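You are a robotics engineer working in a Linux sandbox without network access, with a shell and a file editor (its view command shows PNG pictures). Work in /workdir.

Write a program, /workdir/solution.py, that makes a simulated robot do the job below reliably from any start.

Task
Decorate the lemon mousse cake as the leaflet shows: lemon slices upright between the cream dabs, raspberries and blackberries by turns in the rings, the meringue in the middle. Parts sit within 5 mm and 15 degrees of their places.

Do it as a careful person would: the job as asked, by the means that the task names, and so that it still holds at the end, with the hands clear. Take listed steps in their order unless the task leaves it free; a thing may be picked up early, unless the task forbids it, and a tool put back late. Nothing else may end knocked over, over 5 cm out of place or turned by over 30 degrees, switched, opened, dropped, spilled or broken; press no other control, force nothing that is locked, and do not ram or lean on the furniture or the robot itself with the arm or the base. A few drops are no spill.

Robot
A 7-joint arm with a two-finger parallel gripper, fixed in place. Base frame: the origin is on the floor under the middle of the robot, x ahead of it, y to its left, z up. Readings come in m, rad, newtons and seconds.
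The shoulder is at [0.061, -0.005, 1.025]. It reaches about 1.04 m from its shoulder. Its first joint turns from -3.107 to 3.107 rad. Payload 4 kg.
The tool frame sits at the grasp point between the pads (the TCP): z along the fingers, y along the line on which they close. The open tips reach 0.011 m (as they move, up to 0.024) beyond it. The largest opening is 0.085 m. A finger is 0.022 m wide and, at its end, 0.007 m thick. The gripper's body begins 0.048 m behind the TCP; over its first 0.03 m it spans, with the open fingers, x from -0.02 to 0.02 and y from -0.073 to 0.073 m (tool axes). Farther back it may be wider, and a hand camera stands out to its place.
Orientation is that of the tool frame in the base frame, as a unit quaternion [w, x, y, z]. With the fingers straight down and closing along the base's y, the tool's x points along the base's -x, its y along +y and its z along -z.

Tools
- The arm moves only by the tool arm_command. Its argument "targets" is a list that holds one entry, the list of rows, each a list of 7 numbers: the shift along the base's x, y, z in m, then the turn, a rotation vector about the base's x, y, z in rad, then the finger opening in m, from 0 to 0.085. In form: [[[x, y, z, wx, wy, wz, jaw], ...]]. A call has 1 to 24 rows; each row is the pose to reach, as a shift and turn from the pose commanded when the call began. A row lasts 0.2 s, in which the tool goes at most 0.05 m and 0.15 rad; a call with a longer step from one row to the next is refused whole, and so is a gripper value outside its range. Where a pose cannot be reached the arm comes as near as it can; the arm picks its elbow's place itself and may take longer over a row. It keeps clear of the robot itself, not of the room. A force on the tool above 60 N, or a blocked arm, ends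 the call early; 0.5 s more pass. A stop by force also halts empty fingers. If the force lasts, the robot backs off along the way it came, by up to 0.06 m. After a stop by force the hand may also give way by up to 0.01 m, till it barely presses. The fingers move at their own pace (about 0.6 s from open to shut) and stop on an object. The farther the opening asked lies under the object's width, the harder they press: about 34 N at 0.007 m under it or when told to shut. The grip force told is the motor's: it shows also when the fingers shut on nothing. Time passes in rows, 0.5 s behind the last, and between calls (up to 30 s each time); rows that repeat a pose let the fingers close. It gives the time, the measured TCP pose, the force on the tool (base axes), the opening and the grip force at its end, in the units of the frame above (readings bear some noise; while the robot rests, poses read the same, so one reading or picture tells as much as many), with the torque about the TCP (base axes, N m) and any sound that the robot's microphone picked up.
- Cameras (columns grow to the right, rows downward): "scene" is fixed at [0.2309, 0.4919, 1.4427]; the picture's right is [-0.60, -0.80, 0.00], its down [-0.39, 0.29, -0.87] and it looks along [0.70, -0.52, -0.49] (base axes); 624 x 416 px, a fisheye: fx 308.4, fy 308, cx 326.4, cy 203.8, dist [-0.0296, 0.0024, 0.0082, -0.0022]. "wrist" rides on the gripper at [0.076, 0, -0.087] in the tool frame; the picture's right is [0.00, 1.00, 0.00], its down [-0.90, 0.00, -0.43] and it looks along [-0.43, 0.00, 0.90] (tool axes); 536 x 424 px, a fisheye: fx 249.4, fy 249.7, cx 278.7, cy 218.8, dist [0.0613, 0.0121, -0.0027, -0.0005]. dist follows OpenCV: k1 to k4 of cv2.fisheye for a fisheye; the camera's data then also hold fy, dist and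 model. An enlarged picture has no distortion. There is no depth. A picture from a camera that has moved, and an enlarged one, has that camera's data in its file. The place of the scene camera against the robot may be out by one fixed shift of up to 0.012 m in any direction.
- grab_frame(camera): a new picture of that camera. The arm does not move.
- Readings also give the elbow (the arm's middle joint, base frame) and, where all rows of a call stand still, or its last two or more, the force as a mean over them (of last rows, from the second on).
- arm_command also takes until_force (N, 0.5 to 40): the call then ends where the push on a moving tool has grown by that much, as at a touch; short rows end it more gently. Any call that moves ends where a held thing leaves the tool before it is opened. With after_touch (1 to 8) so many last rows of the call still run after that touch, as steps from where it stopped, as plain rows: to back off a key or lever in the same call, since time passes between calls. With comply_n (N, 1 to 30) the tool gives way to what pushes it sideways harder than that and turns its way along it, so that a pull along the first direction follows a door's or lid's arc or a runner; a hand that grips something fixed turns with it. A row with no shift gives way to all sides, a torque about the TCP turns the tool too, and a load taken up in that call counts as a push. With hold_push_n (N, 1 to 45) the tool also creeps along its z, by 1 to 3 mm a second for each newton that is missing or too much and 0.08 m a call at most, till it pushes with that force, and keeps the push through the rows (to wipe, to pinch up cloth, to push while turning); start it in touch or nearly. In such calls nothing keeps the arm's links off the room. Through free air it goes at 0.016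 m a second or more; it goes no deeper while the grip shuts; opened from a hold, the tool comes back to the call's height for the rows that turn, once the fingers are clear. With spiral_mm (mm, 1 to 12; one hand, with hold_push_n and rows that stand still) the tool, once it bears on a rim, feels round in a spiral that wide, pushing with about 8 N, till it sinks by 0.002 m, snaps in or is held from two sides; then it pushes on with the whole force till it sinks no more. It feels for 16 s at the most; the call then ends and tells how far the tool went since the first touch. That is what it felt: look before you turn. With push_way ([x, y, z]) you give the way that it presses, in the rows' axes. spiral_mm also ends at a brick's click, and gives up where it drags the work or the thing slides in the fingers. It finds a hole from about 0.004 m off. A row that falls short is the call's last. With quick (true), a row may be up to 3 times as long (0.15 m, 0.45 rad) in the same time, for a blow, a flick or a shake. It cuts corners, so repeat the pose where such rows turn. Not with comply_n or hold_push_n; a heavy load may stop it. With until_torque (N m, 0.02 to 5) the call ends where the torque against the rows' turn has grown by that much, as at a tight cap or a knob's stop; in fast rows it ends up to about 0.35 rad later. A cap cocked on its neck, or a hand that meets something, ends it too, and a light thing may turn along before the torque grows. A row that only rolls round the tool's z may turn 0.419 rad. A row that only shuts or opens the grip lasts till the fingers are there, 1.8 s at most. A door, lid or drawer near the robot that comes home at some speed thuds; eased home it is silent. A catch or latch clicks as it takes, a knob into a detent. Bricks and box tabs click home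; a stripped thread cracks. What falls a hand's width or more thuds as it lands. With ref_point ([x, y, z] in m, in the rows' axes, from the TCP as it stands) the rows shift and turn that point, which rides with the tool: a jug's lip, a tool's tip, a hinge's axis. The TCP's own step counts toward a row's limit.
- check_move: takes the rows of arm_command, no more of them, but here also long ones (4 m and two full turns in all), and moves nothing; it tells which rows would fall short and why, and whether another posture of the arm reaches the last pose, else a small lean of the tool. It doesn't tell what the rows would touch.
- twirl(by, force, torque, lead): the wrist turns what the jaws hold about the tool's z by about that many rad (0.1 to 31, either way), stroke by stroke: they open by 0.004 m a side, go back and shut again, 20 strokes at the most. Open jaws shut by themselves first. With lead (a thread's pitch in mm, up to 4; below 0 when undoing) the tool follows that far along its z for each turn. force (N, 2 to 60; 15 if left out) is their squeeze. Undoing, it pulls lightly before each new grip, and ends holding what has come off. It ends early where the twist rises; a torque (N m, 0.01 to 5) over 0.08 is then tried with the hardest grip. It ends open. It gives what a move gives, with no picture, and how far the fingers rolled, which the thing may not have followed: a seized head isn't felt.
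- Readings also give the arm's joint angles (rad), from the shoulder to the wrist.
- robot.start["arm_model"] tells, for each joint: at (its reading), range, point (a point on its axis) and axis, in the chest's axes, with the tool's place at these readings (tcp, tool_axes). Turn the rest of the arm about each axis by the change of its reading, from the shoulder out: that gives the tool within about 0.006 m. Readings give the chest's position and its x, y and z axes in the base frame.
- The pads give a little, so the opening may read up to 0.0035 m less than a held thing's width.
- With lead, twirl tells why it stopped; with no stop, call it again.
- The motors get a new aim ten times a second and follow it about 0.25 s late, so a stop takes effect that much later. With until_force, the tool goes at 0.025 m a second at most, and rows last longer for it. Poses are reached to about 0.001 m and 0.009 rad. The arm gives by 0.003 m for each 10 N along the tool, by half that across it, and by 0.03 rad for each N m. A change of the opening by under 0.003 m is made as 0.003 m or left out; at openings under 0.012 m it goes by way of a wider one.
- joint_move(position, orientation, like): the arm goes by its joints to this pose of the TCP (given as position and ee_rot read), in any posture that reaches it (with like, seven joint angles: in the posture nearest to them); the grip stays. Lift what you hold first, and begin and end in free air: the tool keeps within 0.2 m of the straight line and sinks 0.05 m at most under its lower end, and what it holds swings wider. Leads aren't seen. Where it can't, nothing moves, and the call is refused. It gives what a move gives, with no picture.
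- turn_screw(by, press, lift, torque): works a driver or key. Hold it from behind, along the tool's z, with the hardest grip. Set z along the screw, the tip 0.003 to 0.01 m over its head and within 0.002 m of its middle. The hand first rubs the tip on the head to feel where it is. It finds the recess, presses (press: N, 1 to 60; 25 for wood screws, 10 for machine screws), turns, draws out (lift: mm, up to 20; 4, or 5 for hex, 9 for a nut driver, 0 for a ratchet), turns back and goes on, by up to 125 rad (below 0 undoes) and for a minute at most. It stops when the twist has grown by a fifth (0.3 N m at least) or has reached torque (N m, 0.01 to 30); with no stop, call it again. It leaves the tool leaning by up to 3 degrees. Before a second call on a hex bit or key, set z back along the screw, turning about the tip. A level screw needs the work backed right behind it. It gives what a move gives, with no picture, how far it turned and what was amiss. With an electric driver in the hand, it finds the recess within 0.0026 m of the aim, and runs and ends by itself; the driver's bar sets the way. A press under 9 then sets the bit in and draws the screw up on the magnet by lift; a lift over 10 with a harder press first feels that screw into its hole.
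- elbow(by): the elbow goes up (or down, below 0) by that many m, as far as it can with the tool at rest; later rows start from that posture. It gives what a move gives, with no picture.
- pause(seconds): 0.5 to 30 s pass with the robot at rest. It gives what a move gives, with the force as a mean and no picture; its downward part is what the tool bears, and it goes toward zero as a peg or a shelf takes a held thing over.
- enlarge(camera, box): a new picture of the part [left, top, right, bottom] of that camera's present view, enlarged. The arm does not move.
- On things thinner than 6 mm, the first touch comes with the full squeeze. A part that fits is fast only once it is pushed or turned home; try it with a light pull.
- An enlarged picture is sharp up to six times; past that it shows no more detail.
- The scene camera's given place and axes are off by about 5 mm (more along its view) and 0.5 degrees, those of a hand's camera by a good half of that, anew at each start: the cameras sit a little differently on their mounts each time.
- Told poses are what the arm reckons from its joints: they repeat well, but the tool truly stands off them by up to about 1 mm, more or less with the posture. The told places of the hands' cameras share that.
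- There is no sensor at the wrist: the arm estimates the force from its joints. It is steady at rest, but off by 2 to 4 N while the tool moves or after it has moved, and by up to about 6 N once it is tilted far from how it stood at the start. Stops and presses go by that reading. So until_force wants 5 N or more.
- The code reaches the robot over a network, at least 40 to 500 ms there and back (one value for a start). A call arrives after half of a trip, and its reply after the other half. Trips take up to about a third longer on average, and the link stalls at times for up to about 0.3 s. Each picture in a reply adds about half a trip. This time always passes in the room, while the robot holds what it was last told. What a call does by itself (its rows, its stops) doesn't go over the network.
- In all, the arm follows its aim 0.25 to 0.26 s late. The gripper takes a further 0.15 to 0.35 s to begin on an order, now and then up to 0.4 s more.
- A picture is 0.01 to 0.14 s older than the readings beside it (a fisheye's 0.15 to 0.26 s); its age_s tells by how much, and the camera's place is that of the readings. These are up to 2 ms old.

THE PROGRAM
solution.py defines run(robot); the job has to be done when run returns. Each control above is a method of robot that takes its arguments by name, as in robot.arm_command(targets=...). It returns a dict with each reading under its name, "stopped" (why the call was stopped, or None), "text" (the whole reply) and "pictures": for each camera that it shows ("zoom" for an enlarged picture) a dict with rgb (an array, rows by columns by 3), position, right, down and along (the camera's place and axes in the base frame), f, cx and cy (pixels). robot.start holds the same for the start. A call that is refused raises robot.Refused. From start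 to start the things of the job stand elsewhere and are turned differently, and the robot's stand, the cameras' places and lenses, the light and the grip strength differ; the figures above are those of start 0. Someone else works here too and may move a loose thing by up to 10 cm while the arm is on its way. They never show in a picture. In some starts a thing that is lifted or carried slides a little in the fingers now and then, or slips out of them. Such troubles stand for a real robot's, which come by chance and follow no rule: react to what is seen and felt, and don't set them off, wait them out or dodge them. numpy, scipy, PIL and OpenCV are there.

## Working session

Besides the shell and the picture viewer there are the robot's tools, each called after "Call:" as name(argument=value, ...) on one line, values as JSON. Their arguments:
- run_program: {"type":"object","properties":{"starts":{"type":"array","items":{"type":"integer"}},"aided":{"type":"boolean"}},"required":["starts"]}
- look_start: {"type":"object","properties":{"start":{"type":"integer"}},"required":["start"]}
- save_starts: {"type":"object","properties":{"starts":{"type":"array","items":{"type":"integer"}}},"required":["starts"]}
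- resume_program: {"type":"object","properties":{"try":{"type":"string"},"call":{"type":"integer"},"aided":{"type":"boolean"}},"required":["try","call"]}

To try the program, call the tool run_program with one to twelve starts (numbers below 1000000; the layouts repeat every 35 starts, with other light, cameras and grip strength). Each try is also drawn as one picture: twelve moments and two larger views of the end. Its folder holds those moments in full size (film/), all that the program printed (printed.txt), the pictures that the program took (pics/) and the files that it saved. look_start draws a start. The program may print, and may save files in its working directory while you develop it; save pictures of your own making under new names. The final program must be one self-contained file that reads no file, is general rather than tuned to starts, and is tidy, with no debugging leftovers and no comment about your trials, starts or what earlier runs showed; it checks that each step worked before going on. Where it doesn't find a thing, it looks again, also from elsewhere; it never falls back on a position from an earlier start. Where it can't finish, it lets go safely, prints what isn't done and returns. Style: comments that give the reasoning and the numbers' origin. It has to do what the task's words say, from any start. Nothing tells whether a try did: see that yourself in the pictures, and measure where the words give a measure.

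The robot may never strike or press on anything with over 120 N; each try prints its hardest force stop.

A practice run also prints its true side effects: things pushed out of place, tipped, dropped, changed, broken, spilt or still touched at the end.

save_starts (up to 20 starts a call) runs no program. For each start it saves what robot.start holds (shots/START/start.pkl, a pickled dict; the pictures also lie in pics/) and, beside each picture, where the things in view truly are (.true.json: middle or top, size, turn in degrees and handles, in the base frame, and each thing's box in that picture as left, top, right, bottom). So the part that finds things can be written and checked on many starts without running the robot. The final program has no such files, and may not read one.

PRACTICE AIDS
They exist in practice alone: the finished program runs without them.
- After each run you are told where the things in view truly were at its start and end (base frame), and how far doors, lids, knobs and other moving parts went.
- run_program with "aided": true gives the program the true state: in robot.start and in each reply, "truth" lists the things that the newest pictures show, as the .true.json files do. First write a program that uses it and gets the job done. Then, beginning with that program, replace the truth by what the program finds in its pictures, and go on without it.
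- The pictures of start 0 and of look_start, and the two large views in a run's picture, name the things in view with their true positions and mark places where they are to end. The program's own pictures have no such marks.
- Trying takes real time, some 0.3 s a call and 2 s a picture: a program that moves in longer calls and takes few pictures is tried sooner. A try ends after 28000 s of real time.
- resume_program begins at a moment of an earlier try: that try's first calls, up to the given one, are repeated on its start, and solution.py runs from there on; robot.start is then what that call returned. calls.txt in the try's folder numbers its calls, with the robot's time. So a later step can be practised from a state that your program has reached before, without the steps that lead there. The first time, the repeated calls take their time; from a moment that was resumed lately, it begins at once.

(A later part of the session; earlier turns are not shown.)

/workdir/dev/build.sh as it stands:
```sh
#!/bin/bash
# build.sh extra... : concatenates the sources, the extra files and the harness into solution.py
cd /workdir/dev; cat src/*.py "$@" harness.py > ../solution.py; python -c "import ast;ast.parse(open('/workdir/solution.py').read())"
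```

```bash
cd /workdir/dev && cat src/30_view.py src/40_edges.py src/50_cake.py harness.py; cat score.py brief.py
```

```text
# ------------------------------------------------------------------ pictures

class View:
    """One picture of the hand camera, with the geometry to measure in it."""

    def __init__(self, picture, camera, opening):
        self.rgb = np.asarray(picture["rgb"], np.float32)
        self.camera, self.opening = camera, opening
        self.told = Pose(np.array(picture["position"], float), Rotation.from_matrix(
            np.column_stack([picture[k] for k in ("right", "down", "along")])).as_matrix())
        self.focal = np.array([picture["f"], picture.get("fy", picture["f"])], float)
        self.centre = np.array([picture["cx"], picture["cy"]]) - 0.5  # told from the corner
        self.size = np.array(self.rgb.shape[1::-1])
        self.bend = None
        if picture.get("model") == "fisheye":
            theta = np.linspace(0, 1.6, 801)
            self.bend = theta, theta * np.polyval([*picture["dist"][::-1], 1], theta ** 2)

    @property
    def tool(self):
        return self.told * self.camera.told_mount.inverse()

    @property
    def eye(self):
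        return self.tool * self.camera.mount

    def project(self, points):
        v = self.eye.inverse()(points)
        if self.bend is None:
            return v[..., :2] / np.maximum(v[..., 2:], 1e-3) * self.focal + self.centre
        off = np.maximum(np.linalg.norm(v[..., :2], axis=-1, keepdims=True), 1e-9)
        radius = np.interp(np.arctan2(off, v[..., 2:]), *self.bend)
        return v[..., :2] / off * radius * self.focal + self.centre

    def rays(self, pixels):
        v = (pixels - self.centre) / self.focal
        radius = np.maximum(np.linalg.norm(v, axis=-1, keepdims=True), 1e-9)
        theta = np.arctan(radius) if self.bend is None else np.interp(radius, *self.bend[::-1])
        return np.concatenate([v / radius * np.sin(theta), np.cos(theta)], -1) @ self.eye.R.T

    def on_level(self, pixels, z):
        """Where the pixels' rays come down to height z."""
        rays = self.rays(pixels)
        return self.eye.p + rays * (z - self.eye.p[2]) / np.minimum(rays[..., 2:], -1e-3)

    def scale(self, point):
        """Pixels for each metre at that point."""
        step = 0.001 * self.eye.R[:, 0]
        return np.linalg.norm(self.project(point + step) - self.project(point)) / 0.001

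    @staticmethod
    def sample(image, pixels):
        """The image's values at these pixels, 0 outside it."""
        grid = np.asarray(pixels, np.float32)
        rows = grid.reshape(-1, *grid.shape[-2:]) if grid.ndim > 1 else grid.reshape(1, 1, 2)
        values = cv2.remap(image, rows, None, cv2.INTER_LINEAR)
        return values.reshape(grid.shape[:-1] + image.shape[2:])

    @cached_property
    def free(self):
        """1 where the picture shows the room: not the hand, not the fisheye's black corners."""
        mask = np.ones(self.rgb.shape[:2], np.uint8)
        for box in finger_boxes(self.opening) + BULK[:2]:
            pixels = self.project(self.tool(box_points(*box)))
            cv2.fillConvexPoly(mask, cv2.convexHull(np.int32(pixels.round())), 0)
        if self.bend is not None:
            v, u = np.indices(mask.shape)
            mask[np.hypot(u - self.centre[0], v - self.centre[1]) > 1.12 * self.focal[0]] = 0
        return cv2.erode(mask, np.ones((5, 5)), borderValue=0).astype(np.float32)

    def shows(self, points):
        return self.sample(self.free, self.project(points)) > 0.99

    @cached_property
    def log(self):
        """Logarithms of red, green and blue: their differences hardly change with the light."""
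        return np.log(cv2.GaussianBlur(self.rgb, (0, 0), 0.7) / self.camera.white + 8)

    @cached_property
    def yellow(self):
        """About 0.8 on glaze and rind, 0.3 on wood, 0.1 on cream, 0 on white things."""
        return 1 - np.exp(np.minimum(self.log[..., 2] - self.log[..., 1], 0))

    @cached_property
    def warm(self):
        """Red over blue: about 0.5 on wood and on the meringue, 0 on white things."""
        return self.log[..., 0] - self.log[..., 2]

    @cached_property
    def purple(self):
        """Lack of green: 0.4 and more on both kinds of berry, about 0 or less on all else."""
        return (self.log[..., 0] + self.log[..., 2]) / 2 - self.log[..., 1]


class Camera:
    """The hand camera. Its true mount differs from the told one and is measured at the start."""

    def __init__(self, robot, arm):
        self.robot, self.arm = robot, arm
        self.readings = []
        self.white = np.ones(3, np.float32)
        self.lens = self.view(robot.start["pictures"]["wrist"])
        self.mount = self.told_mount

    def view(self, picture):
        view = View(picture, self, self.arm.width)
        # The tool's pose is read with more noise than the camera's, so their relation is averaged.
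        self.readings.append(self.arm.pose.inverse() * view.told)
        self.told_mount = Pose(np.mean([m.p for m in self.readings], 0), Rotation.from_matrix(
            np.array([m.R for m in self.readings])).mean().as_matrix())
        return view

    def frame(self):
        return self.view(self.robot.grab_frame(camera="wrist")["pictures"]["wrist"])

    def zoom(self, point, radius):
        """An enlarged picture of what lies within radius of the point."""
        lens = self.lens
        lens.told = self.arm.pose * self.told_mount
        pixels = lens.project(point + radius * np.vstack([lens.eye.R.T[:2], -lens.eye.R.T[:2]]))
        half = min(np.ptp(pixels, axis=0).max(), lens.size.min()) / 2
        middle = np.clip(lens.project(point), half, lens.size - half)
        box = [int(v) for v in (*(middle - half), *(middle + half))]
        return self.view(self.robot.enlarge(camera="wrist", box=box)["pictures"]["zoom"])


# ------------------------------------------------------------------ fitting outlines

def hull_outline(view, points, spacing):
    """Points along the outline of a convex body in this view, and their outward normals."""
    order = cv2.convexHull(np.float32(view.project(points)), returnPoints=False)[:, 0]
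    corners = points[np.r_[order, order[0]]]
    pixels = view.project(corners)
    run = np.r_[0, np.cumsum(np.linalg.norm(np.diff(pixels, axis=0), axis=1))]
    step = spacing * view.scale(points.mean(0))
    at = np.arange(step / 2, run[-1], step)
    side = np.searchsorted(run, at) - 1
    along = corners[side + 1] - corners[side]
    outline = corners[side] + along * ((at - run[side]) / np.diff(run)[side])[:, None]
    normals = unit(np.cross(along, outline - view.eye.p))
    outward = np.sign(np.sum(normals * (outline - points.mean(0)), 1))
    return outline, normals * outward[:, None]


def tube_outline(view, middle, radius, thickness, count, side):
    """The outer (side 1) or inner (side -1) outline of a level ring of round section."""
    spokes = level(around(count))
    line = middle + radius * spokes
    normals = side * unit(np.cross(line - view.eye.p, np.cross(UP, spokes)))
    return line + thickness * normals, normals


def find_edges(view, image, points, normals, reach):
    """Along each normal: how far off the image falls most steeply, and by how much.

    In an image of several channels a change of any sign counts.
    """
    pixel = 1 / view.scale(points.mean(0))
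    reach = max(reach, 2 * pixel)
    step = max(pixel / 2, reach / 16)
    blur = max(1.2 * pixel, reach / 8) / step
    count = int(reach / step + 2 * blur)
    offsets = np.arange(-count, count + 1) * step
    pixels = view.project(points[:, None] + offsets[:, None] * normals[:, None])
    slope = ndimage.gaussian_filter1d(view.sample(image, pixels), blur, 1, 1, mode="nearest")
    slope = -slope if image.ndim == 2 else np.linalg.norm(slope, axis=2)
    # Of two like edges the nearer one wins.
    best = np.argmax((slope * (1 - 0.4 * (offsets / offsets[-1]) ** 2))[:, 1:-1], 1) + 1
    before, peak, after = (slope[np.arange(len(best)), best + k] for k in (-1, 0, 1))
    shift = np.clip((before - after) / np.minimum(2 * (before - 2 * peak + after), -1e-9), -1, 1)
    return offsets[best] + step * shift, peak * blur * np.sqrt(2 * np.pi)


def lever_rows(points, normals, origin):
    """How far each point goes along its normal for a shift and a turn about origin."""
    return np.hstack([normals, np.cross(points - origin, normals)])


def robust_step(rows, offsets, weights, noise, freedom):
    """Least squares that lose interest in offsets far beyond noise.

    freedom is how far each unknown is expected to be off; 0 holds it fixed.
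    """
    scaled, step = rows * freedom, np.zeros(rows.shape[1])
    for width in (8, 4, 2, 1, 1, 1):
        w = weights / (1 + ((offsets - scaled @ step) / (width * noise)) ** 2) ** 2 / noise ** 2
        step = np.linalg.solve(scaled.T * w @ scaled + np.eye(len(step)), scaled.T * w @ offsets)
    return step * freedom


# ------------------------------------------------------------------ the cake

# The cake's frame has its origin in the middle of the glaze and its x along a slice's slot.
# The sizes were measured in hand-camera pictures from several sides.
CAKE_RADIUS, CAKE_HEIGHT, PLATE_RADIUS = 0.100, 0.078, 0.1165
RING_ORBIT, RING_RADIUS, CENTRE_RING_RADIUS, CREAM_RADIUS = 0.076, 0.0144, 0.0204, 0.0033
SLOT_ORBIT, DAB_HEIGHT = 0.067, 0.010
RINGS = ([(np.zeros(3), CENTRE_RING_RADIUS)]
         + [(RING_ORBIT * level(a + np.pi / 6), RING_RADIUS) for a in around(6)])


def cake_edges(view, cake, reach):
    """The glaze's edges at the rim and the cream rings: points, normals, offsets, weights."""
    parts = [tube_outline(view, cake(-0.0013 * UP), CAKE_RADIUS, 0, 120, 1)]
    for middle, radius in RINGS:
        for side in (1, -1):
            points, normals = tube_outline(view, cake(middle + 0.0027 * UP), radius,
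                                           CREAM_RADIUS, 36, side)
            parts.append((points, -normals))
    points, normals = map(np.vstack, zip(*parts))
    shown = view.shows(points)
    if shown.sum() < 60:
        raise Trouble("the cake is not in view")
    points, normals = points[shown], normals[shown]
    offsets, fall = find_edges(view, view.yellow, points, normals, reach)
    return points, normals, offsets, 1.0 * (fall > 0.15)


def fit_cake(view, cake, reaches=(0.006, 0.004, 0.002, 0.002), rise=0.0):
    """The cake's pose near this guess, or None. Its height may change by about rise."""
    noise = 0.0003 + 0.3 / view.scale(cake.p)
    try:
        for reach in reaches:
            points, normals, offsets, weights = cake_edges(view, cake, reach)
            cake = cake.nudged(robust_step(lever_rows(points, normals, cake.p), offsets, weights,
                                           noise, np.array([0.01, 0.01, rise, 0, 0, 0.1])))
        _, _, offsets, weights = cake_edges(view, cake, 0.003)
    except Trouble:
        return None
    # Glare and the parts on the cake hide up to half of the edges; a wrong pose meets a fifth.
    fit_cake.quality = np.mean(weights * (np.abs(offsets) < 2 * noise))
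    return cake if fit_cake.quality > 0.4 else None


def circle_through(points):
    """Middle and radius of the circle on which most of these points lie."""
    def circle(some):
        x, y, c = np.linalg.lstsq(np.c_[2 * some, np.ones(len(some))], np.sum(some ** 2, 1))[0]
        return np.array([x, y]), np.sqrt(max(c + x * x + y * y, 1e-9))

    def near(middle, radius):
        return np.abs(np.linalg.norm(points - middle, axis=1) - radius) < 0.012 * np.ptp(points)

    points, random = points - (mean := points.mean(0)), np.random.default_rng(0)
    on = max((near(*circle(random.choice(points, 3))) for _ in range(150)), key=np.sum)
    middle, radius = circle(points[on])
    return middle + mean, radius


def find_cake(view):
    """A big yellow disc with the pattern of cream rings; its size tells how far down it is."""
    for threshold in (0.55, 0.65, 0.45):
        mask = np.uint8((view.yellow > threshold) * view.free)
        contours = cv2.findContours(mask, cv2.RETR_EXTERNAL, cv2.CHAIN_APPROX_NONE)[0]
        for contour in sorted((c for c in contours if len(c) > 150), key=len, reverse=True)[:3]:
            rim = view.on_level(contour[:, 0], view.eye.p[2] - 1) - view.eye.p
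            middle, radius = circle_through(rim[:, :2])
            top = view.eye.p + np.r_[middle, -1] * CAKE_RADIUS / radius
            if not 0.12 < view.eye.p[2] - top[2] < 0.6:
                continue
            spokes = level(around(24))
            cream = np.vstack([m + r * spokes + 0.004 * UP for m, r in RINGS[1:]])
            glaze = np.vstack([m + 0.4 * r * spokes for m, r in RINGS[1:]])

            def contrast(cake):
                return (view.sample(view.yellow, view.project(cake(glaze))).sum()
                        - view.sample(view.yellow, view.project(cake(cream))).sum())

            guess = max((Pose(top, turn(yaw * UP)) for yaw in around(40) / 6), key=contrast)
            cake = fit_cake(view, guess, rise=0.01)
            if cake is not None:
                return cake
    return None


def fingertip_edges(view, reach):
    """The outlines of the two pads: 22 mm wide, 7 mm thick, their corners rounded by 5 mm."""
    tip, arc = tip_depth(view.opening), np.linspace(0, np.pi / 2, 7)
    corner = np.c_[0.006 + 0.005 * np.cos(arc), tip - 0.005 + 0.005 * np.sin(arc)]
    face = np.vstack([corner, [0.011, tip - 0.037]])
    face = np.vstack([face, face * [-1, 1]])
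    parts = []
    for side in (1, -1):
        pad = np.vstack([np.insert(face, 1, side * (view.opening / 2 + y), 1)
                         for y in (0.0002, 0.0072)])
        points, normals = hull_outline(view, view.tool(pad), 0.001)
        # Only towards the gap and the tip is there no finger behind the pad.
        clear = ((side * normals @ view.tool.R[:, 1] < 0.3)
                 & (view.tool.inverse()(points)[:, 2] > tip - 0.022))
        parts.append((points[clear], normals[clear]))
    points, normals = map(np.vstack, zip(*parts))
    offsets, change = find_edges(view, view.log, points, normals, reach)
    return points, normals, offsets, 1.0 * (change > 0.2)


def calibrate(camera, cake, cake_views, finger_view):
    """Fits the camera's mount and the cake together, and returns the cake.

    The cake, seen from several sides, tells how the camera is turned. The fingertips tell
    where it sits, to a quarter of a millimetre. The mount is told to about 3 mm and 0.3 degrees.
    """
    freedom = np.array([0.01, 0.01, 0.01, 0, 0, 0.1] + [0.004] * 3 + [0.006] * 3)
    stages = [(reach, cake_views) for reach in (0.008, 0.005, 0.003, 0.002)]
    stages += [(reach, cake_views + [finger_view]) for reach in (0.002, 0.002, 0.0015)]
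    for reach, views in stages:
        rows, offsets, weights = [], [], []
        for view in views:
            on_hand = view is finger_view
            points, normals, offset, weight = (fingertip_edges(view, reach) if on_hand
                                               else cake_edges(view, cake, reach))
            by_eye = -lever_rows(points, normals, view.eye.p)
            rows.append(np.hstack([lever_rows(points, normals, cake.p) * (not on_hand),
                                   by_eye[:, :3] @ view.tool.R, by_eye[:, 3:] @ view.tool.R]))
            offsets.append(offset)
            # The pads' edges are some ten times truer than those of piped cream.
            weights.append(weight * (100 if on_hand else 1))
        step = robust_step(np.vstack(rows), np.concatenate(offsets), np.concatenate(weights),
                           0.0004, freedom)
        cake, camera.mount = cake.nudged(step[:6]), camera.mount.nudged(step[6:])
    # The top of the cream rings is as good as white, which gives the colour cast.
    tops = cake(np.vstack([m + r * level(around(24)) + 0.006 * UP for m, r in RINGS]))
    cream = np.median(np.vstack([view.sample(view.rgb, view.project(tops))[view.shows(tops)]
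                                 for view in cake_views]), 0)
    camera.white = cream / cream.mean()
    return cake



# ---- development harness (never part of the final file)
import pickle as _pk, time as _time, traceback as _tb
_LOG = []; _OUT = []
def say(*a):
    _OUT.append('[%s %.0f] ' % (_Rec.n, _Rec.clock) + ' '.join(str(np.round(x, 4)) if isinstance(x, (np.ndarray, float)) else str(x) for x in a))
def err(part):
    """estimate minus truth of the part's centre, mm, and the true tilt"""
    T = [t for t in (_Rec.truth or []) if part.kind.name in t['name'] and 'rack' not in t['name']]
    if not T: return '-'
    H = {'meringue': .032, 'lemon slice': .025, 'raspberry': .021, 'blackberry': .025}[part.kind.name]
    c = part.pose(H / 2 * UP); t = min(T, key=lambda t: np.linalg.norm(t['centre'] - c))
    return 'err %s t%s' % (np.round((c - t['centre']) * 1e3, 1), t['tilt'])
def report(job):
    for p in PLACES: say('final', p.kind.name, p in job.world.placed, err(p.moved(job.world.cake)))
class _Rec:
    n = 0; clock = 0; tag = ''; kind = ''; truth = {}
    def __init__(s, r):
        s._r = r; s.start = r.start; s.Refused = r.Refused
        _LOG.append(dict(call='start', n=0, reply={k: v for k, v in r.start.items()}))
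    def __getattr__(s, name):
        f = getattr(s._r, name)
        def g(**kw):
            r = f(**kw); _Rec.n += 1; _Rec.clock = r.get('clock', _Rec.clock)
            if r.get('truth') is not None: _Rec.truth = r['truth']
            rr = dict(r)
            if rr.get('pictures'):
                rr['pictures'] = {k: {a: b for a, b in v.items() if a != 'rgb'} for k, v in r['pictures'].items()}
            _LOG.append(dict(call=name, n=_Rec.n, kw=kw, reply=rr, tag=_Rec.tag))
            return r
        return g
_main = run
def run(robot):
    try: _main(_Rec(robot))
    except Exception: say(_tb.format_exc()); print(_tb.format_exc()[-600:])
    finally:
        _pk.dump(_LOG, open('log.pkl', 'wb')); open('out.txt', 'w').write('\n'.join(_OUT) + '\n')
"""score.py PREFIX : judges aided runs by the truth in their logs"""
import sys,glob,pickle,re,numpy as np
def judge(T):
    cake=[t for t in T if 'mousse cake' in t['name']]
    if not cake: return 'no cake in truth'
    c=np.array(cake[0]['centre']); yaw=np.radians(cake[0]['yaw']); out=[]; ok=True; par={}
    for name,z in(('meringue',.834),('lemon slice',.8305),('raspberry',.8285),('blackberry',.8305)):
        P=[t for t in T if name in t['name'] and 'rack' not in t['name']]; e=[]; used=set()
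        for t in P:
            d=np.array(t['centre'])-c; a=np.arctan2(d[1],d[0])-yaw
            off=0 if name=='lemon slice' else np.pi/6; k=round((a-off)/(np.pi/3)); w=yaw+off+k*np.pi/3
            r={'meringue':0,'lemon slice':.067}.get(name,.076); g=np.r_[c[:2]+r*np.array([np.cos(w),np.sin(w)]),z]
            m=np.linalg.norm(t['centre']-g)*1e3; tw=abs((t['yaw']-np.degrees(w)+90)%180-90) if name=='lemon slice' else 0
            e.append('%.1f'%m+('/t%d'%t['tilt'] if t.get('tilt') else '')+('/y%d'%tw if tw>3 else '')); used.add(k%6); par.setdefault(name,set()).add(k%2)
            ok&=m<5 and t.get('tilt',0)<15 and tw<15
        ok&=len(used)=={'meringue':1,'lemon slice':6}.get(name,3); out.append(name[0]+' '+' '.join(e))
    ok&=len(par.get('raspberry',()))==1 and len(par.get('blackberry',()))==1 and par['raspberry']!=par['blackberry']
    return ('OK  ' if ok else 'FAIL')+' '+' | '.join(out)
if __name__=='__main__':
  for r in sorted(sum([glob.glob(f'/workdir/runs/{p}*') for p in sys.argv[1:]],[])):
    L=pickle.load(open(r+'/log.pkl','rb')); T=[e['reply']['truth'] for e in L if e['reply'].get('truth')]
    print(r[14:],judge(T[-1]) if T else '')
    for l in open(r+'/out.txt'):
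        if 'TROUBLE' in l or 'Error' in l or 'NOT' in l: print('     ',l.strip()[:110])
import sys,glob,re
for r in sorted(sum([glob.glob(f'/workdir/runs/{p}*') for p in sys.argv[1:]],[])):
    print('==',r[14:]); last=None; n=0
    for l in open(r+'/out.txt'):
        l=l.strip(); k=l.split('] ',1)[-1]
        if k.startswith(('TROUBLE','LOST','DROP','aside','UNT','RECOV','NOT REC','rake','DOUBT','put ')) or (k.startswith('grasp') and ('False' in k or 'grip 0' not in k)) or (k.startswith(('slice','locate')) and not k.endswith((' t0',' t1'))) or 'Error' in k:
            if k.startswith('LOST'): k='LOST '+' '.join(m.group(0) for m in re.finditer(r'\(\[[^)]*\)',k) if not re.search(r'0\.(7[56]\d*|83\d*)\], 0\)',m.group(0)))
            k=re.sub(r' at \[.*','',k); k=re.sub(r'\s+',' ',k)
            if k==last: continue
            last=k; print(l.split(']')[0]+']',k[:135])
```

```bash
cd /workdir/dev && ./build.sh && wc -l ../solution.py && ls ../runs | tail -5
```

```text
2035 ../solution.py
023_start2
024_start13
024_start14
024_start17
024_start2
```

Call:
run_program(starts=[20,21,22,24,26,27], aided=true)

```text
start 20: the program ran to its end; ended at 1724 s after 1023 calls; force stops 0; side effects: none; picture: runs/025_start20/film.png
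truly, at the start (base frame, m): lemon mousse cake middle [0.541, 0.342, 0.784], turned -47.0 degrees; lemon slice middle [0.393, 0.41, 0.76], turned -135.0 degrees; lemon slice middle [0.371, 0.432, 0.76], turned -135.0 degrees; lemon slice middle [0.349, 0.454, 0.76], turned -135.0 degrees; lemon slice middle [0.327, 0.476, 0.76], turned -135.0 degrees; lemon slice middle [0.305, 0.498, 0.76], turned -135.0 degrees; lemon slice middle [0.283, 0.52, 0.76], turned -135.0 degrees; raspberry middle [0.75, 0.165, 0.751], turned 143.0 degrees; blackberry middle [0.735, -0.043, 0.753], turned 61.0 degrees; raspberry middle [0.614, 0.129, 0.751], turned -116.0 degrees; blackberry middle [0.807, 0.104, 0.753], turned 36.0 degrees; raspberry middle [0.66, 0.035, 0.751], turned -122.0 degrees; blackberry middle [0.684, 0.11, 0.76], turned 93.0 degrees; toasted meringue middle [0.769, 0.069, 0.764], turned 135.0 degrees
truly, at the end (base frame, m): lemon mousse cake middle [0.541, 0.342, 0.784], turned -47.0 degrees; lemon slice middle [0.606, 0.356, 0.83], turned -169.0 degrees; lemon slice middle [0.56, 0.406, 0.83], turned -108.0 degrees; lemon slice middle [0.586, 0.293, 0.83], turned 132.0 degrees; lemon slice middle [0.495, 0.391, 0.83], turned -48.0 degrees; lemon slice middle [0.521, 0.278, 0.83], turned -108.0 degrees; lemon slice middle [0.476, 0.327, 0.83], turned -168.0 degrees; raspberry middle [0.484, 0.289, 0.829], turned -24.0 degrees; blackberry middle [0.469, 0.363, 0.831], turned 73.0 degrees; raspberry middle [0.524, 0.415, 0.829], turned -30.0 degrees; blackberry middle [0.558, 0.267, 0.831], turned 17.0 degrees; raspberry middle [0.615, 0.319, 0.829], turned -113.0 degrees; blackberry middle [0.597, 0.392, 0.831], turned 90.0 degrees; toasted meringue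 middle [0.769, 0.069, 0.764], turned 135.0 degrees; fruit slice rack middle [0.342, 0.459, 0.748], turned -48.0 degrees
Not done: a meringue is missing from its place.

start 21: the program ran to its end; ended at 1584 s after 844 calls; force stops 0; side effects: none; picture: runs/025_start21/film.png
truly, at the start (base frame, m): lemon mousse cake middle [0.555, 0.335, 0.784], turned -41.0 degrees; lemon slice middle [0.396, 0.41, 0.76], turned -131.0 degrees; lemon slice middle [0.373, 0.43, 0.76], turned -131.0 degrees; lemon slice middle [0.349, 0.451, 0.76], turned -131.0 degrees; lemon slice middle [0.326, 0.471, 0.76], turned -131.0 degrees; lemon slice middle [0.302, 0.491, 0.76], turned -131.0 degrees; lemon slice middle [0.279, 0.512, 0.76], turned -131.0 degrees; raspberry middle [0.727, -0.037, 0.751], turned 34.0 degrees; blackberry middle [0.725, 0.241, 0.753], turned 59.0 degrees; raspberry middle [0.76, 0.127, 0.758], turned -158.0 degrees; blackberry middle [0.772, 0.031, 0.76], turned 5.0 degrees; raspberry middle [0.695, -0.003, 0.751], turned -12.0 degrees; blackberry middle [0.832, 0.063, 0.76], turned -61.0 degrees; toasted meringue middle [0.788, 0.077, 0.764], turned 142.0 degrees
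truly, at the end (base frame, m): lemon mousse cake middle [0.555, 0.335, 0.784], turned -41.0 degrees; lemon slice middle [0.619, 0.358, 0.83], turned -161.0 degrees; lemon slice middle [0.568, 0.401, 0.83], turned -101.0 degrees; lemon slice middle [0.606, 0.292, 0.83], turned 139.0 degrees; lemon slice middle [0.338, 0.458, 0.755], turned -131.0 degrees; lemon slice middle [0.505, 0.379, 0.83], turned 139.0 degrees; lemon slice middle [0.542, 0.269, 0.83], turned -101.0 degrees; raspberry middle [0.506, 0.278, 0.829], turned 53.0 degrees; blackberry middle [0.481, 0.35, 0.831], turned 122.0 degrees; raspberry middle [0.63, 0.321, 0.829], turned -93.0 degrees; blackberry middle [0.606, 0.393, 0.831], turned -36.0 degrees; raspberry middle [0.53, 0.407, 0.829], turned 8.0 degrees; blackberry middle [0.58, 0.263, 0.831], turned -56.0 degrees; toasted meringue middle [0.556, 0.336, 0.834], turned 161.0 degrees; fruit slice rack middle [0.338, 0.461, 0.748], turned -41.0 degrees
Not done: a lemon slice is missing from its place.

start 22: the program ran to its end; ended at 1376 s after 796 calls; force stops 0; side effects: none; picture: runs/025_start22/film.png
truly, at the start (base frame, m): lemon mousse cake middle [0.494, 0.339, 0.784], turned -34.0 degrees; lemon slice middle [0.341, 0.426, 0.76], turned -135.0 degrees; lemon slice middle [0.319, 0.448, 0.76], turned -135.0 degrees; lemon slice middle [0.298, 0.47, 0.76], turned -135.0 degrees; lemon slice middle [0.276, 0.492, 0.76], turned -135.0 degrees; lemon slice middle [0.254, 0.514, 0.76], turned -135.0 degrees; lemon slice middle [0.232, 0.536, 0.76], turned -135.0 degrees; raspberry middle [0.594, 0.157, 0.759], turned 54.0 degrees; blackberry middle [0.684, 0.232, 0.753], turned 63.0 degrees; raspberry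 middle [0.808, 0.062, 0.749], turned -92.0 degrees; blackberry middle [0.753, 0.152, 0.753], turned 135.0 degrees; raspberry middle [0.694, 0.001, 0.751], turned 20.0 degrees; blackberry middle [0.641, 0.209, 0.761], turned 38.0 degrees; toasted meringue middle [0.733, 0.104, 0.764], turned 135.0 degrees; china berry board middle [0.684, 0.119, 0.744], turned -45.0 degrees
truly, at the end (base frame, m): lemon mousse cake middle [0.559, 0.318, 0.784], turned -33.0 degrees; lemon slice middle [0.619, 0.348, 0.83], turned -153.0 degrees; lemon slice middle [0.563, 0.385, 0.83], turned -93.0 degrees; lemon slice middle [0.615, 0.281, 0.83], turned 147.0 degrees; lemon slice middle [0.504, 0.355, 0.83], turned 146.0 degrees; lemon slice middle [0.499, 0.288, 0.83], turned -153.0 degrees; lemon slice middle [0.555, 0.252, 0.83], turned -93.0 degrees; raspberry middle [0.635, 0.313, 0.829], turned 125.0 degrees; blackberry middle [0.593, 0.249, 0.831], turned 134.0 degrees; raspberry middle [0.518, 0.254, 0.829], turned 153.0 degrees; blackberry middle [0.6, 0.381, 0.831], turned 116.0 degrees; raspberry middle [0.525, 0.386, 0.829], turned 15.0 degrees; blackberry middle [0.482, 0.323, 0.831], turned 169.0 degrees; toasted meringue middle [0.559, 0.319, 0.834], turned 147.0 degrees

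start 24: the program ran to its end; ended at 906 s after 547 calls; force stops 0; side effects: none; picture: runs/025_start24/film.png
truly, at the start (base frame, m): lemon mousse cake middle [0.483, 0.242, 0.784], turned -58.0 degrees; lemon slice middle [0.371, 0.387, 0.76], turned -137.0 degrees; lemon slice middle [0.35, 0.41, 0.76], turned -137.0 degrees; lemon slice middle [0.329, 0.432, 0.76], turned -137.0 degrees; lemon slice middle [0.308, 0.455, 0.76], turned -137.0 degrees; lemon slice middle [0.287, 0.477, 0.76], turned -137.0 degrees; lemon slice middle [0.265, 0.5, 0.76], turned -137.0 degrees; blackberry middle [0.555, 0.073, 0.753], turned -140.0 degrees; raspberry middle [0.623, 0.005, 0.75], turned -40.0 degrees; blackberry middle [0.612, 0.104, 0.761], turned -82.0 degrees; raspberry middle [0.734, -0.072, 0.75], turned -137.0 degrees; blackberry middle [0.798, 0.035, 0.753], turned -125.0 degrees; toasted meringue middle [0.733, 0.033, 0.764], turned 135.0 degrees
truly, at the end (base frame, m): lemon mousse cake middle [0.483, 0.242, 0.784], turned -58.0 degrees; lemon slice middle [0.55, 0.245, 0.83], turned -178.0 degrees; lemon slice middle [0.515, 0.302, 0.83], turned -118.0 degrees; lemon slice middle [0.519, 0.185, 0.83], turned 122.0 degrees; lemon slice middle [0.447, 0.298, 0.83], turned -58.0 degrees; lemon slice middle [0.452, 0.183, 0.83], turned -118.0 degrees; lemon slice middle [0.417, 0.24, 0.83], turned -178.0 degrees; raspberry middle [0.419, 0.202, 0.829], turned 99.0 degrees; blackberry middle [0.416, 0.277, 0.831], turned -93.0 degrees; raspberry middle [0.55, 0.206, 0.829], turned -110.0 degrees; blackberry middle [0.486, 0.166, 0.831], turned -96.0 degrees; raspberry middle [0.48, 0.318, 0.829], turned 106.0 degrees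; blackberry middle [0.548, 0.282, 0.831], turned 178.0 degrees; toasted meringue middle [0.483, 0.242, 0.834], turned 167.0 degrees

start 26: the program ran to its end; ended at 981 s after 585 calls; force stops 0; side effects: none; picture: runs/025_start26/film.png
truly, at the start (base frame, m): lemon mousse cake middle [0.54, 0.357, 0.784], turned -44.0 degrees; lemon slice middle [0.352, 0.44, 0.76], turned -133.0 degrees; lemon slice middle [0.329, 0.461, 0.76], turned -133.0 degrees; lemon slice middle [0.307, 0.482, 0.76], turned -133.0 degrees; lemon slice middle [0.284, 0.503, 0.76], turned -133.0 degrees; lemon slice middle [0.261, 0.524, 0.76], turned -133.0 degrees; lemon slice middle [0.238, 0.545, 0.76], turned -133.0 degrees; raspberry middle [0.607, 0.162, 0.759], turned -2.0 degrees; blackberry middle [0.737, 0.194, 0.75], turned 133.0 degrees; raspberry middle [0.791, 0.05, 0.75], turned -134.0 degrees; blackberry middle [0.688, 0.135, 0.761], turned 33.0 degrees; raspberry middle [0.701, -0.003, 0.751], turned -111.0 degrees; blackberry middle [0.656, 0.24, 0.753], turned 96.0 degrees; toasted meringue middle [0.743, 0.109, 0.764], turned 134.0 degrees; china berry board middle [0.695, 0.125, 0.744], turned -46.0 degrees; fruit slice rack middle [0.295, 0.493, 0.748], turned -43.0 degrees
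truly, at the end (base frame, m): lemon mousse cake middle [0.54, 0.357, 0.784], turned -44.0 degrees; lemon slice middle [0.605, 0.375, 0.83], turned -164.0 degrees; lemon slice middle [0.557, 0.423, 0.83], turned -105.0 degrees; lemon slice middle [0.588, 0.31, 0.83], turned 135.0 degrees; lemon slice middle [0.492, 0.404, 0.83], turned 135.0 degrees; lemon slice middle [0.524, 0.292, 0.83], turned -104.0 degrees; lemon slice middle [0.477, 0.339, 0.83], turned -164.0 degrees; raspberry middle [0.613, 0.338, 0.829], turned -1.0 degrees; blackberry middle [0.561, 0.284, 0.831], turned 169.0 degrees; raspberry middle [0.487, 0.302, 0.829], turned 161.0 degrees; blackberry middle [0.593, 0.411, 0.831], turned 33.0 degrees; raspberry middle [0.52, 0.43, 0.829], turned -94.0 degrees; blackberry middle [0.467, 0.376, 0.831], turned -142.0 degrees; toasted meringue middle [0.54, 0.358, 0.834], turned 151.0 degrees

start 27: the program ran to its end; ended at 779 s after 499 calls; force stops 0; side effects: none; picture: runs/025_start27/film.png
truly, at the start (base frame, m): lemon mousse cake middle [0.49, 0.32, 0.784], turned -59.0 degrees; lemon slice middle [0.371, 0.459, 0.76], turned -129.0 degrees; lemon slice middle [0.347, 0.478, 0.76], turned -129.0 degrees; lemon slice middle [0.323, 0.498, 0.76], turned -129.0 degrees; lemon slice middle [0.299, 0.517, 0.76], turned -129.0 degrees; lemon slice middle [0.275, 0.537, 0.76], turned -129.0 degrees; lemon slice middle [0.25, 0.556, 0.76], turned -129.0 degrees; raspberry middle [0.662, 0.168, 0.758], turned 111.0 degrees; blackberry middle [0.706, 0.002, 0.753], turned -50.0 degrees; raspberry middle [0.739, 0.055, 0.758], turned 69.0 degrees; blackberry middle [0.63, 0.213, 0.753], turned -81.0 degrees;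 raspberry middle [0.708, 0.206, 0.758], turned 60.0 degrees; blackberry middle [0.738, 0.178, 0.76], turned 3.0 degrees; toasted meringue middle [0.774, 0.11, 0.764], turned 140.0 degrees; fruit slice rack middle [0.311, 0.507, 0.748], turned -39.0 degrees
truly, at the end (base frame, m): lemon mousse cake middle [0.49, 0.32, 0.784], turned -59.0 degrees; lemon slice middle [0.522, 0.378, 0.83], turned -119.0 degrees; lemon slice middle [0.558, 0.321, 0.83], turned -178.0 degrees; lemon slice middle [0.456, 0.377, 0.83], turned -59.0 degrees; lemon slice middle [0.525, 0.263, 0.83], turned 121.0 degrees; lemon slice middle [0.423, 0.319, 0.83], turned -179.0 degrees; lemon slice middle [0.458, 0.261, 0.83], turned -119.0 degrees; raspberry middle [0.488, 0.396, 0.829], turned 99.0 degrees; blackberry middle [0.556, 0.359, 0.831], turned 11.0 degrees; raspberry middle [0.426, 0.281, 0.829], turned 130.0 degrees; blackberry middle [0.492, 0.244, 0.831], turned -95.0 degrees; raspberry middle [0.557, 0.284, 0.829], turned 119.0 degrees; blackberry middle [0.424, 0.356, 0.831], turned 50.0 degrees; toasted meringue middle [0.491, 0.32, 0.834], turned 156.0 degrees
```

```bash
cd /workdir/dev && python score.py 025 | cut -c1-170 | head -120
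```

```text
025_start20 FAIL m 362.5 | l 1.2 0.8 0.9 0.6 0.7 0.6 | r 1.9 1.2 1.6 | b 1.5 1.1 1.9
      [16 31] TROUBLE the meringue is not where it seemed at [0.5861 0.0598 0.9222] B meringue
      [22 41] TROUBLE the meringue is not where it seemed at [0.5868 0.0588 0.9226] B meringue
      [32 60] TROUBLE the meringue cannot be got at at [0.5775 0.0643 0.9143] B meringue
      [42 80] TROUBLE the meringue is not where it seemed at [ 0.6346 -0.103   0.922 ] B meringue
      [52 98] TROUBLE the meringue is not where it seemed at [0.5766 0.0609 0.9228] B meringue
      [62 116] TROUBLE the meringue is not where it seemed at [0.6324 0.1496 0.9229] B meringue
      [115 194] TROUBLE the fingers found nothing at [ 0.7482 -0.0035  0.7727] hover meringue
      [136 226] TROUBLE the meringue is not where it seemed at [0.7017 0.0504 0.939 ] B meringue
      [148 248] TROUBLE the meringue has been moved at [0.7717 0.0647 0.8204] hover meringue
      [202 330] TROUBLE the fingers found nothing at [ 0.7461 -0.006   0.7736] hover meringue
      [246 404] TROUBLE the lemon slice is not seen to sit right at [0.5568 0.2169 0.9406] side lemon slice
      [428 731] TROUBLE the raspberry has been moved at [0.6121 0.13   0.8124] hover raspberry
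      [467 802] TROUBLE the raspberry has been moved at [0.5928 0.1827 0.8074] hover raspberry
      [507 865] TROUBLE the raspberry is not seen to sit right at [0.4635 0.2347 0.9909] B raspberry
      [548 932] TROUBLE the raspberry is not seen to sit right at [0.3815 0.318  0.9916] B raspberry
      [589 995] TROUBLE the raspberry is not seen to sit right at [0.3365 0.1994 0.992 ] B raspberry
      [630 1058] TROUBLE the blackberry is not seen to sit right at [0.4495 0.3007 0.9924] B blackberry
      [682 1134] TROUBLE the blackberry is not where it seemed at [0.5702 0.0324 0.9192] B blackberry
      [719 1194] TROUBLE the cake is not to be made out at [0.4478 0.2762 1.1266] survey
      [721 1196] TROUBLE the cake is not to be made out at [0.4478 0.2762 1.1267] survey
      [727 1204] TROUBLE the cake has been moved at [0.4904 0.3646 0.9698] side cake
      [739 1226] TROUBLE the meringue has been moved at [0.7693 0.0638 0.821 ] hover meringue
      [750 1246] TROUBLE the meringue is not where it seemed at [0.5863 0.0592 0.9225] B meringue
      [760 1263] TROUBLE the meringue is not where it seemed at [0.5802 0.0684 0.9224] B meringue
      [770 1281] TROUBLE the meringue is not where it seemed at [0.5863 0.0603 0.9224] B meringue
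      [782 1303] TROUBLE the meringue has been moved at [0.7423 0.0016 0.82  ] hover meringue
      [795 1327] TROUBLE the meringue has been moved at [0.7663 0.0631 0.8202] hover meringue
      [806 1348] TROUBLE the meringue is not where it seemed at [ 0.6484 -0.1069  0.9141] B meringue
      [818 1370] TROUBLE the meringue has been moved at [0.7682 0.061  0.8205] hover meringue
      [831 1394] TROUBLE the meringue has been moved at [0.7431 0.0009 0.8206] hover meringue
      [844 1420] TROUBLE the meringue has been moved at [0.7732 0.0649 0.8125] hover meringue
      [851 1433] TROUBLE the cake has been moved at [0.5759 0.3017 0.9691] side cake
      [857 1445] TROUBLE the cake has been moved at [0.5761 0.3012 0.9696] side cake
      [863 1457] TROUBLE the cake has been moved at [0.5763 0.301  0.9695] side cake
      [873 1475] TROUBLE the meringue cannot be got at at [ 0.5603 -0.0014  0.9223] B meringue
      [885 1496] TROUBLE the meringue has been moved at [0.7689 0.0639 0.8204] hover meringue
      [896 1516] TROUBLE the meringue cannot be got at at [0.5804 0.0695 0.9231] B meringue
      [906 1535] TROUBLE the meringue is not where it seemed at [0.5866 0.0592 0.9227] B meringue
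      [918 1556] TROUBLE the meringue has been moved at [ 0.7479 -0.006   0.8101] hover meringue
      [930 1579] TROUBLE the meringue has been moved at [0.7709 0.0646 0.8217] hover meringue
      [984 1658] TROUBLE the fingers found nothing at [ 0.7452 -0.0083  0.7732] hover meringue
      [1001 1685] TROUBLE the meringue cannot be got at at [0.3364 0.3385 0.941 ] side meringue
      [1007 1697] TROUBLE the meringue is not where it seemed at [0.497  0.2935 0.9808] side meringue
      [1017 1717] TROUBLE the meringue is not where it seemed at [0.5773 0.1736 0.9413] side meringue
      [1019 1720] TROUBLE the cake is not to be made out at [0.4492 0.2808 1.1278] survey
      [1021 1722] TROUBLE the cake is not to be made out at [0.4494 0.2811 1.1262] survey
      [1023 1724] TROUBLE the cake is not to be made out at [0.4494 0.2811 1.1262] survey
025_start21 FAIL m 1.4 | l 1.4 0.6 1.2 199.1/t63/y90 0.8 0.6 | r 1.1 0.8 0.6 | b 0.9 1.4 0.6
      [162 294] TROUBLE a move ended early: stopped in row 6: the held thing left the tool; the commanded pose is no
      [182 330] TROUBLE the lemon slice cannot be got at at [0.3836 0.4436 0.905 ] side lemon slice
      [299 542] TROUBLE the lemon slice is no longer in the fingers at [0.3399 0.457  0.8121] hover lemon slice
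      [323 586] TROUBLE the lemon slice cannot be got at at [0.3827 0.4509 0.9054] side lemon slice
      [333 608] TROUBLE the lemon slice cannot be got at at [0.3765 0.4268 0.9047] side lemon slice
      [343 630] TROUBLE the lemon slice is not where it seemed at [0.399  0.3673 0.9012] side lemon slice
      [353 652] TROUBLE the lemon slice is not where it seemed at [0.4112 0.4282 0.901 ] side lemon slice
      [363 671] TROUBLE the lemon slice is not where it seemed at [0.3985 0.3678 0.9013] side lemon slice
      [373 693] TROUBLE the lemon slice is not where it seemed at [0.3343 0.2243 0.8653] side lemon slice
      [383 713] TROUBLE the lemon slice is not where it seemed at [0.3338 0.2243 0.8656] side lemon slice
      [393 734] TROUBLE the lemon slice is not where it seemed at [0.3343 0.2239 0.8656] side lemon slice
      [403 754] TROUBLE the lemon slice is not where it seemed at [0.4507 0.4571 0.9011] side lemon slice
      [645 1157] TROUBLE the lemon slice is not where it seemed at [0.4504 0.4573 0.9011] side lemon slice
      [655 1178] TROUBLE the lemon slice is not where it seemed at [0.4506 0.4577 0.9011] side lemon slice
      [665 1202] TROUBLE the lemon slice is not where it seemed at [0.6578 0.3245 0.8921] side lemon slice
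      [675 1225] TROUBLE the lemon slice is not where it seemed at [0.539  0.179  0.8575] side lemon slice
      [685 1248] TROUBLE the lemon slice is not where it seemed at [0.6579 0.3239 0.8923] side lemon slice
      [695 1268] TROUBLE the lemon slice is not where it seemed at [0.605  0.1927 0.8576] side lemon slice
      [705 1288] TROUBLE the lemon slice is not where it seemed at [0.6081 0.2031 0.8554] side lemon slice
      [715 1308] TROUBLE the lemon slice is not where it seemed at [0.5357 0.4212 0.8924] side lemon slice
      [725 1329] TROUBLE the lemon slice is not where it seemed at [0.6506 0.1934 0.9007] side lemon slice
      [735 1349] TROUBLE the lemon slice is not where it seemed at [0.5982 0.1809 0.901 ] side lemon slice
      [751 1382] TROUBLE the lemon slice is not where it seemed at [0.5983 0.1813 0.9011] side lemon slice
      [761 1404] TROUBLE the lemon slice is not where it seemed at [0.6111 0.509  0.8708] side lemon slice
      [772 1430] TROUBLE the lemon slice is not where it seemed at [0.6489 0.3521 0.9013] side lemon slice
      [782 1451] TROUBLE the lemon slice is not where it seemed at [0.6111 0.5091 0.8707] side lemon slice
      [792 1472] TROUBLE the lemon slice is not where it seemed at [0.5174 0.1803 0.9009] side lemon slice
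      [802 1495] TROUBLE the lemon slice is not where it seemed at [0.5168 0.1802 0.9008] side lemon slice
      [812 1518] TROUBLE the lemon slice is not where it seemed at [0.517  0.1806 0.9012] side lemon slice
      [822 1540] TROUBLE the lemon slice is not where it seemed at [0.4566 0.447  0.8577] side lemon slice
      [832 1560] TROUBLE the lemon slice is not where it seemed at [0.5199 0.4914 0.884 ] side lemon slice
      [842 1580] TROUBLE the lemon slice is not where it seemed at [0.5961 0.3374 0.901 ] side lemon slice
025_start22 OK   m 1.0 | l 0.7 0.7 0.7 1.4 0.7 1.1 | r 1.1 0.7 0.8 | b 1.5 1.0 1.6
      [30 56] TROUBLE the cake has been moved at [0.4946 0.3381 0.8625] over0 meringue
      [203 347] TROUBLE a move ended early: stopped in row 4: the held thing left the tool; the commanded pose is no
      [266 458] TROUBLE a move ended early: stopped in row 9: the held thing left the tool; the commanded pose is no
      [286 489] TROUBLE the lemon slice cannot be got at at [0.356  0.4001 0.9025] side lemon slice
      [292 504] TROUBLE the lemon slice cannot be got at at [0.3066 0.4666 0.9027] side lemon slice
      [298 522] TROUBLE the lemon slice is not where it seemed at [0.211  0.3606 0.8653] side lemon slice
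      [304 533] TROUBLE the lemon slice is not where it seemed at [0.5208 0.3358 0.9775] side lemon slice
      [310 544] TROUBLE the lemon slice is not where it seemed at [0.4801 0.1996 0.9292] side lemon slice
      [317 562] TROUBLE the lemon slice is not where it seemed at [0.4947 0.2402 0.9773] side lemon slice
      [323 575] TROUBLE the lemon slice is not where it seemed at [0.5692 0.2087 0.9777] side lemon slice
      [329 588] TROUBLE the lemon slice is not where it seemed at [0.823  0.0143 0.8605] side lemon slice
      [335 600] TROUBLE the lemon slice is not where it seemed at [ 0.7517 -0.0453  0.8615] side lemon slice
      [642 1094] TROUBLE the lemon slice cannot be got at at [0.3567 0.4023 0.9035] side lemon slice
      [652 1115] TROUBLE the lemon slice is not where it seemed at [0.5689 0.2085 0.9779] side lemon slice
      [662 1135] TROUBLE the lemon slice is not where it seemed at [0.483  0.3209 0.9779] side lemon slice
      [672 1152] TROUBLE the lemon slice is not where it seemed at [0.4799 0.1991 0.9298] side lemon slice
      [682 1170] TROUBLE the lemon slice is not where it seemed at [0.46   0.2158 0.9296] side lemon slice
      [692 1189] TROUBLE the lemon slice is not where it seemed at [ 0.7518 -0.0449  0.8607] side lemon slice
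      [702 1208] TROUBLE the lemon slice is not where it seemed at [0.8236 0.0144 0.8606] side lemon slice
      [712 1229] TROUBLE the lemon slice is not where it seemed at [0.2617 0.5313 0.9029] side lemon slice
      [722 1248] TROUBLE the lemon slice is not where it seemed at [0.2907 0.5106 0.903 ] side lemon slice
025_start24 OK   m 0.0 | l 0.8 1.1 0.7 1.1 0.7 1.1 | r 0.7 0.6 0.6 | b 0.9 0.6 0.8
025_start26 OK   m 1.0 | l 0.9 1.4 0.7 0.7 0.5 1.6 | r 1.1 0.6 1.1 | b 0.5 0.9 1.1
025_start27 OK   m 1.0 | l 0.9 1.1 0.8 0.8 0.5 0.8 | r 0.8 1.3 1.1 | b 1.0 0.8 1.1
```

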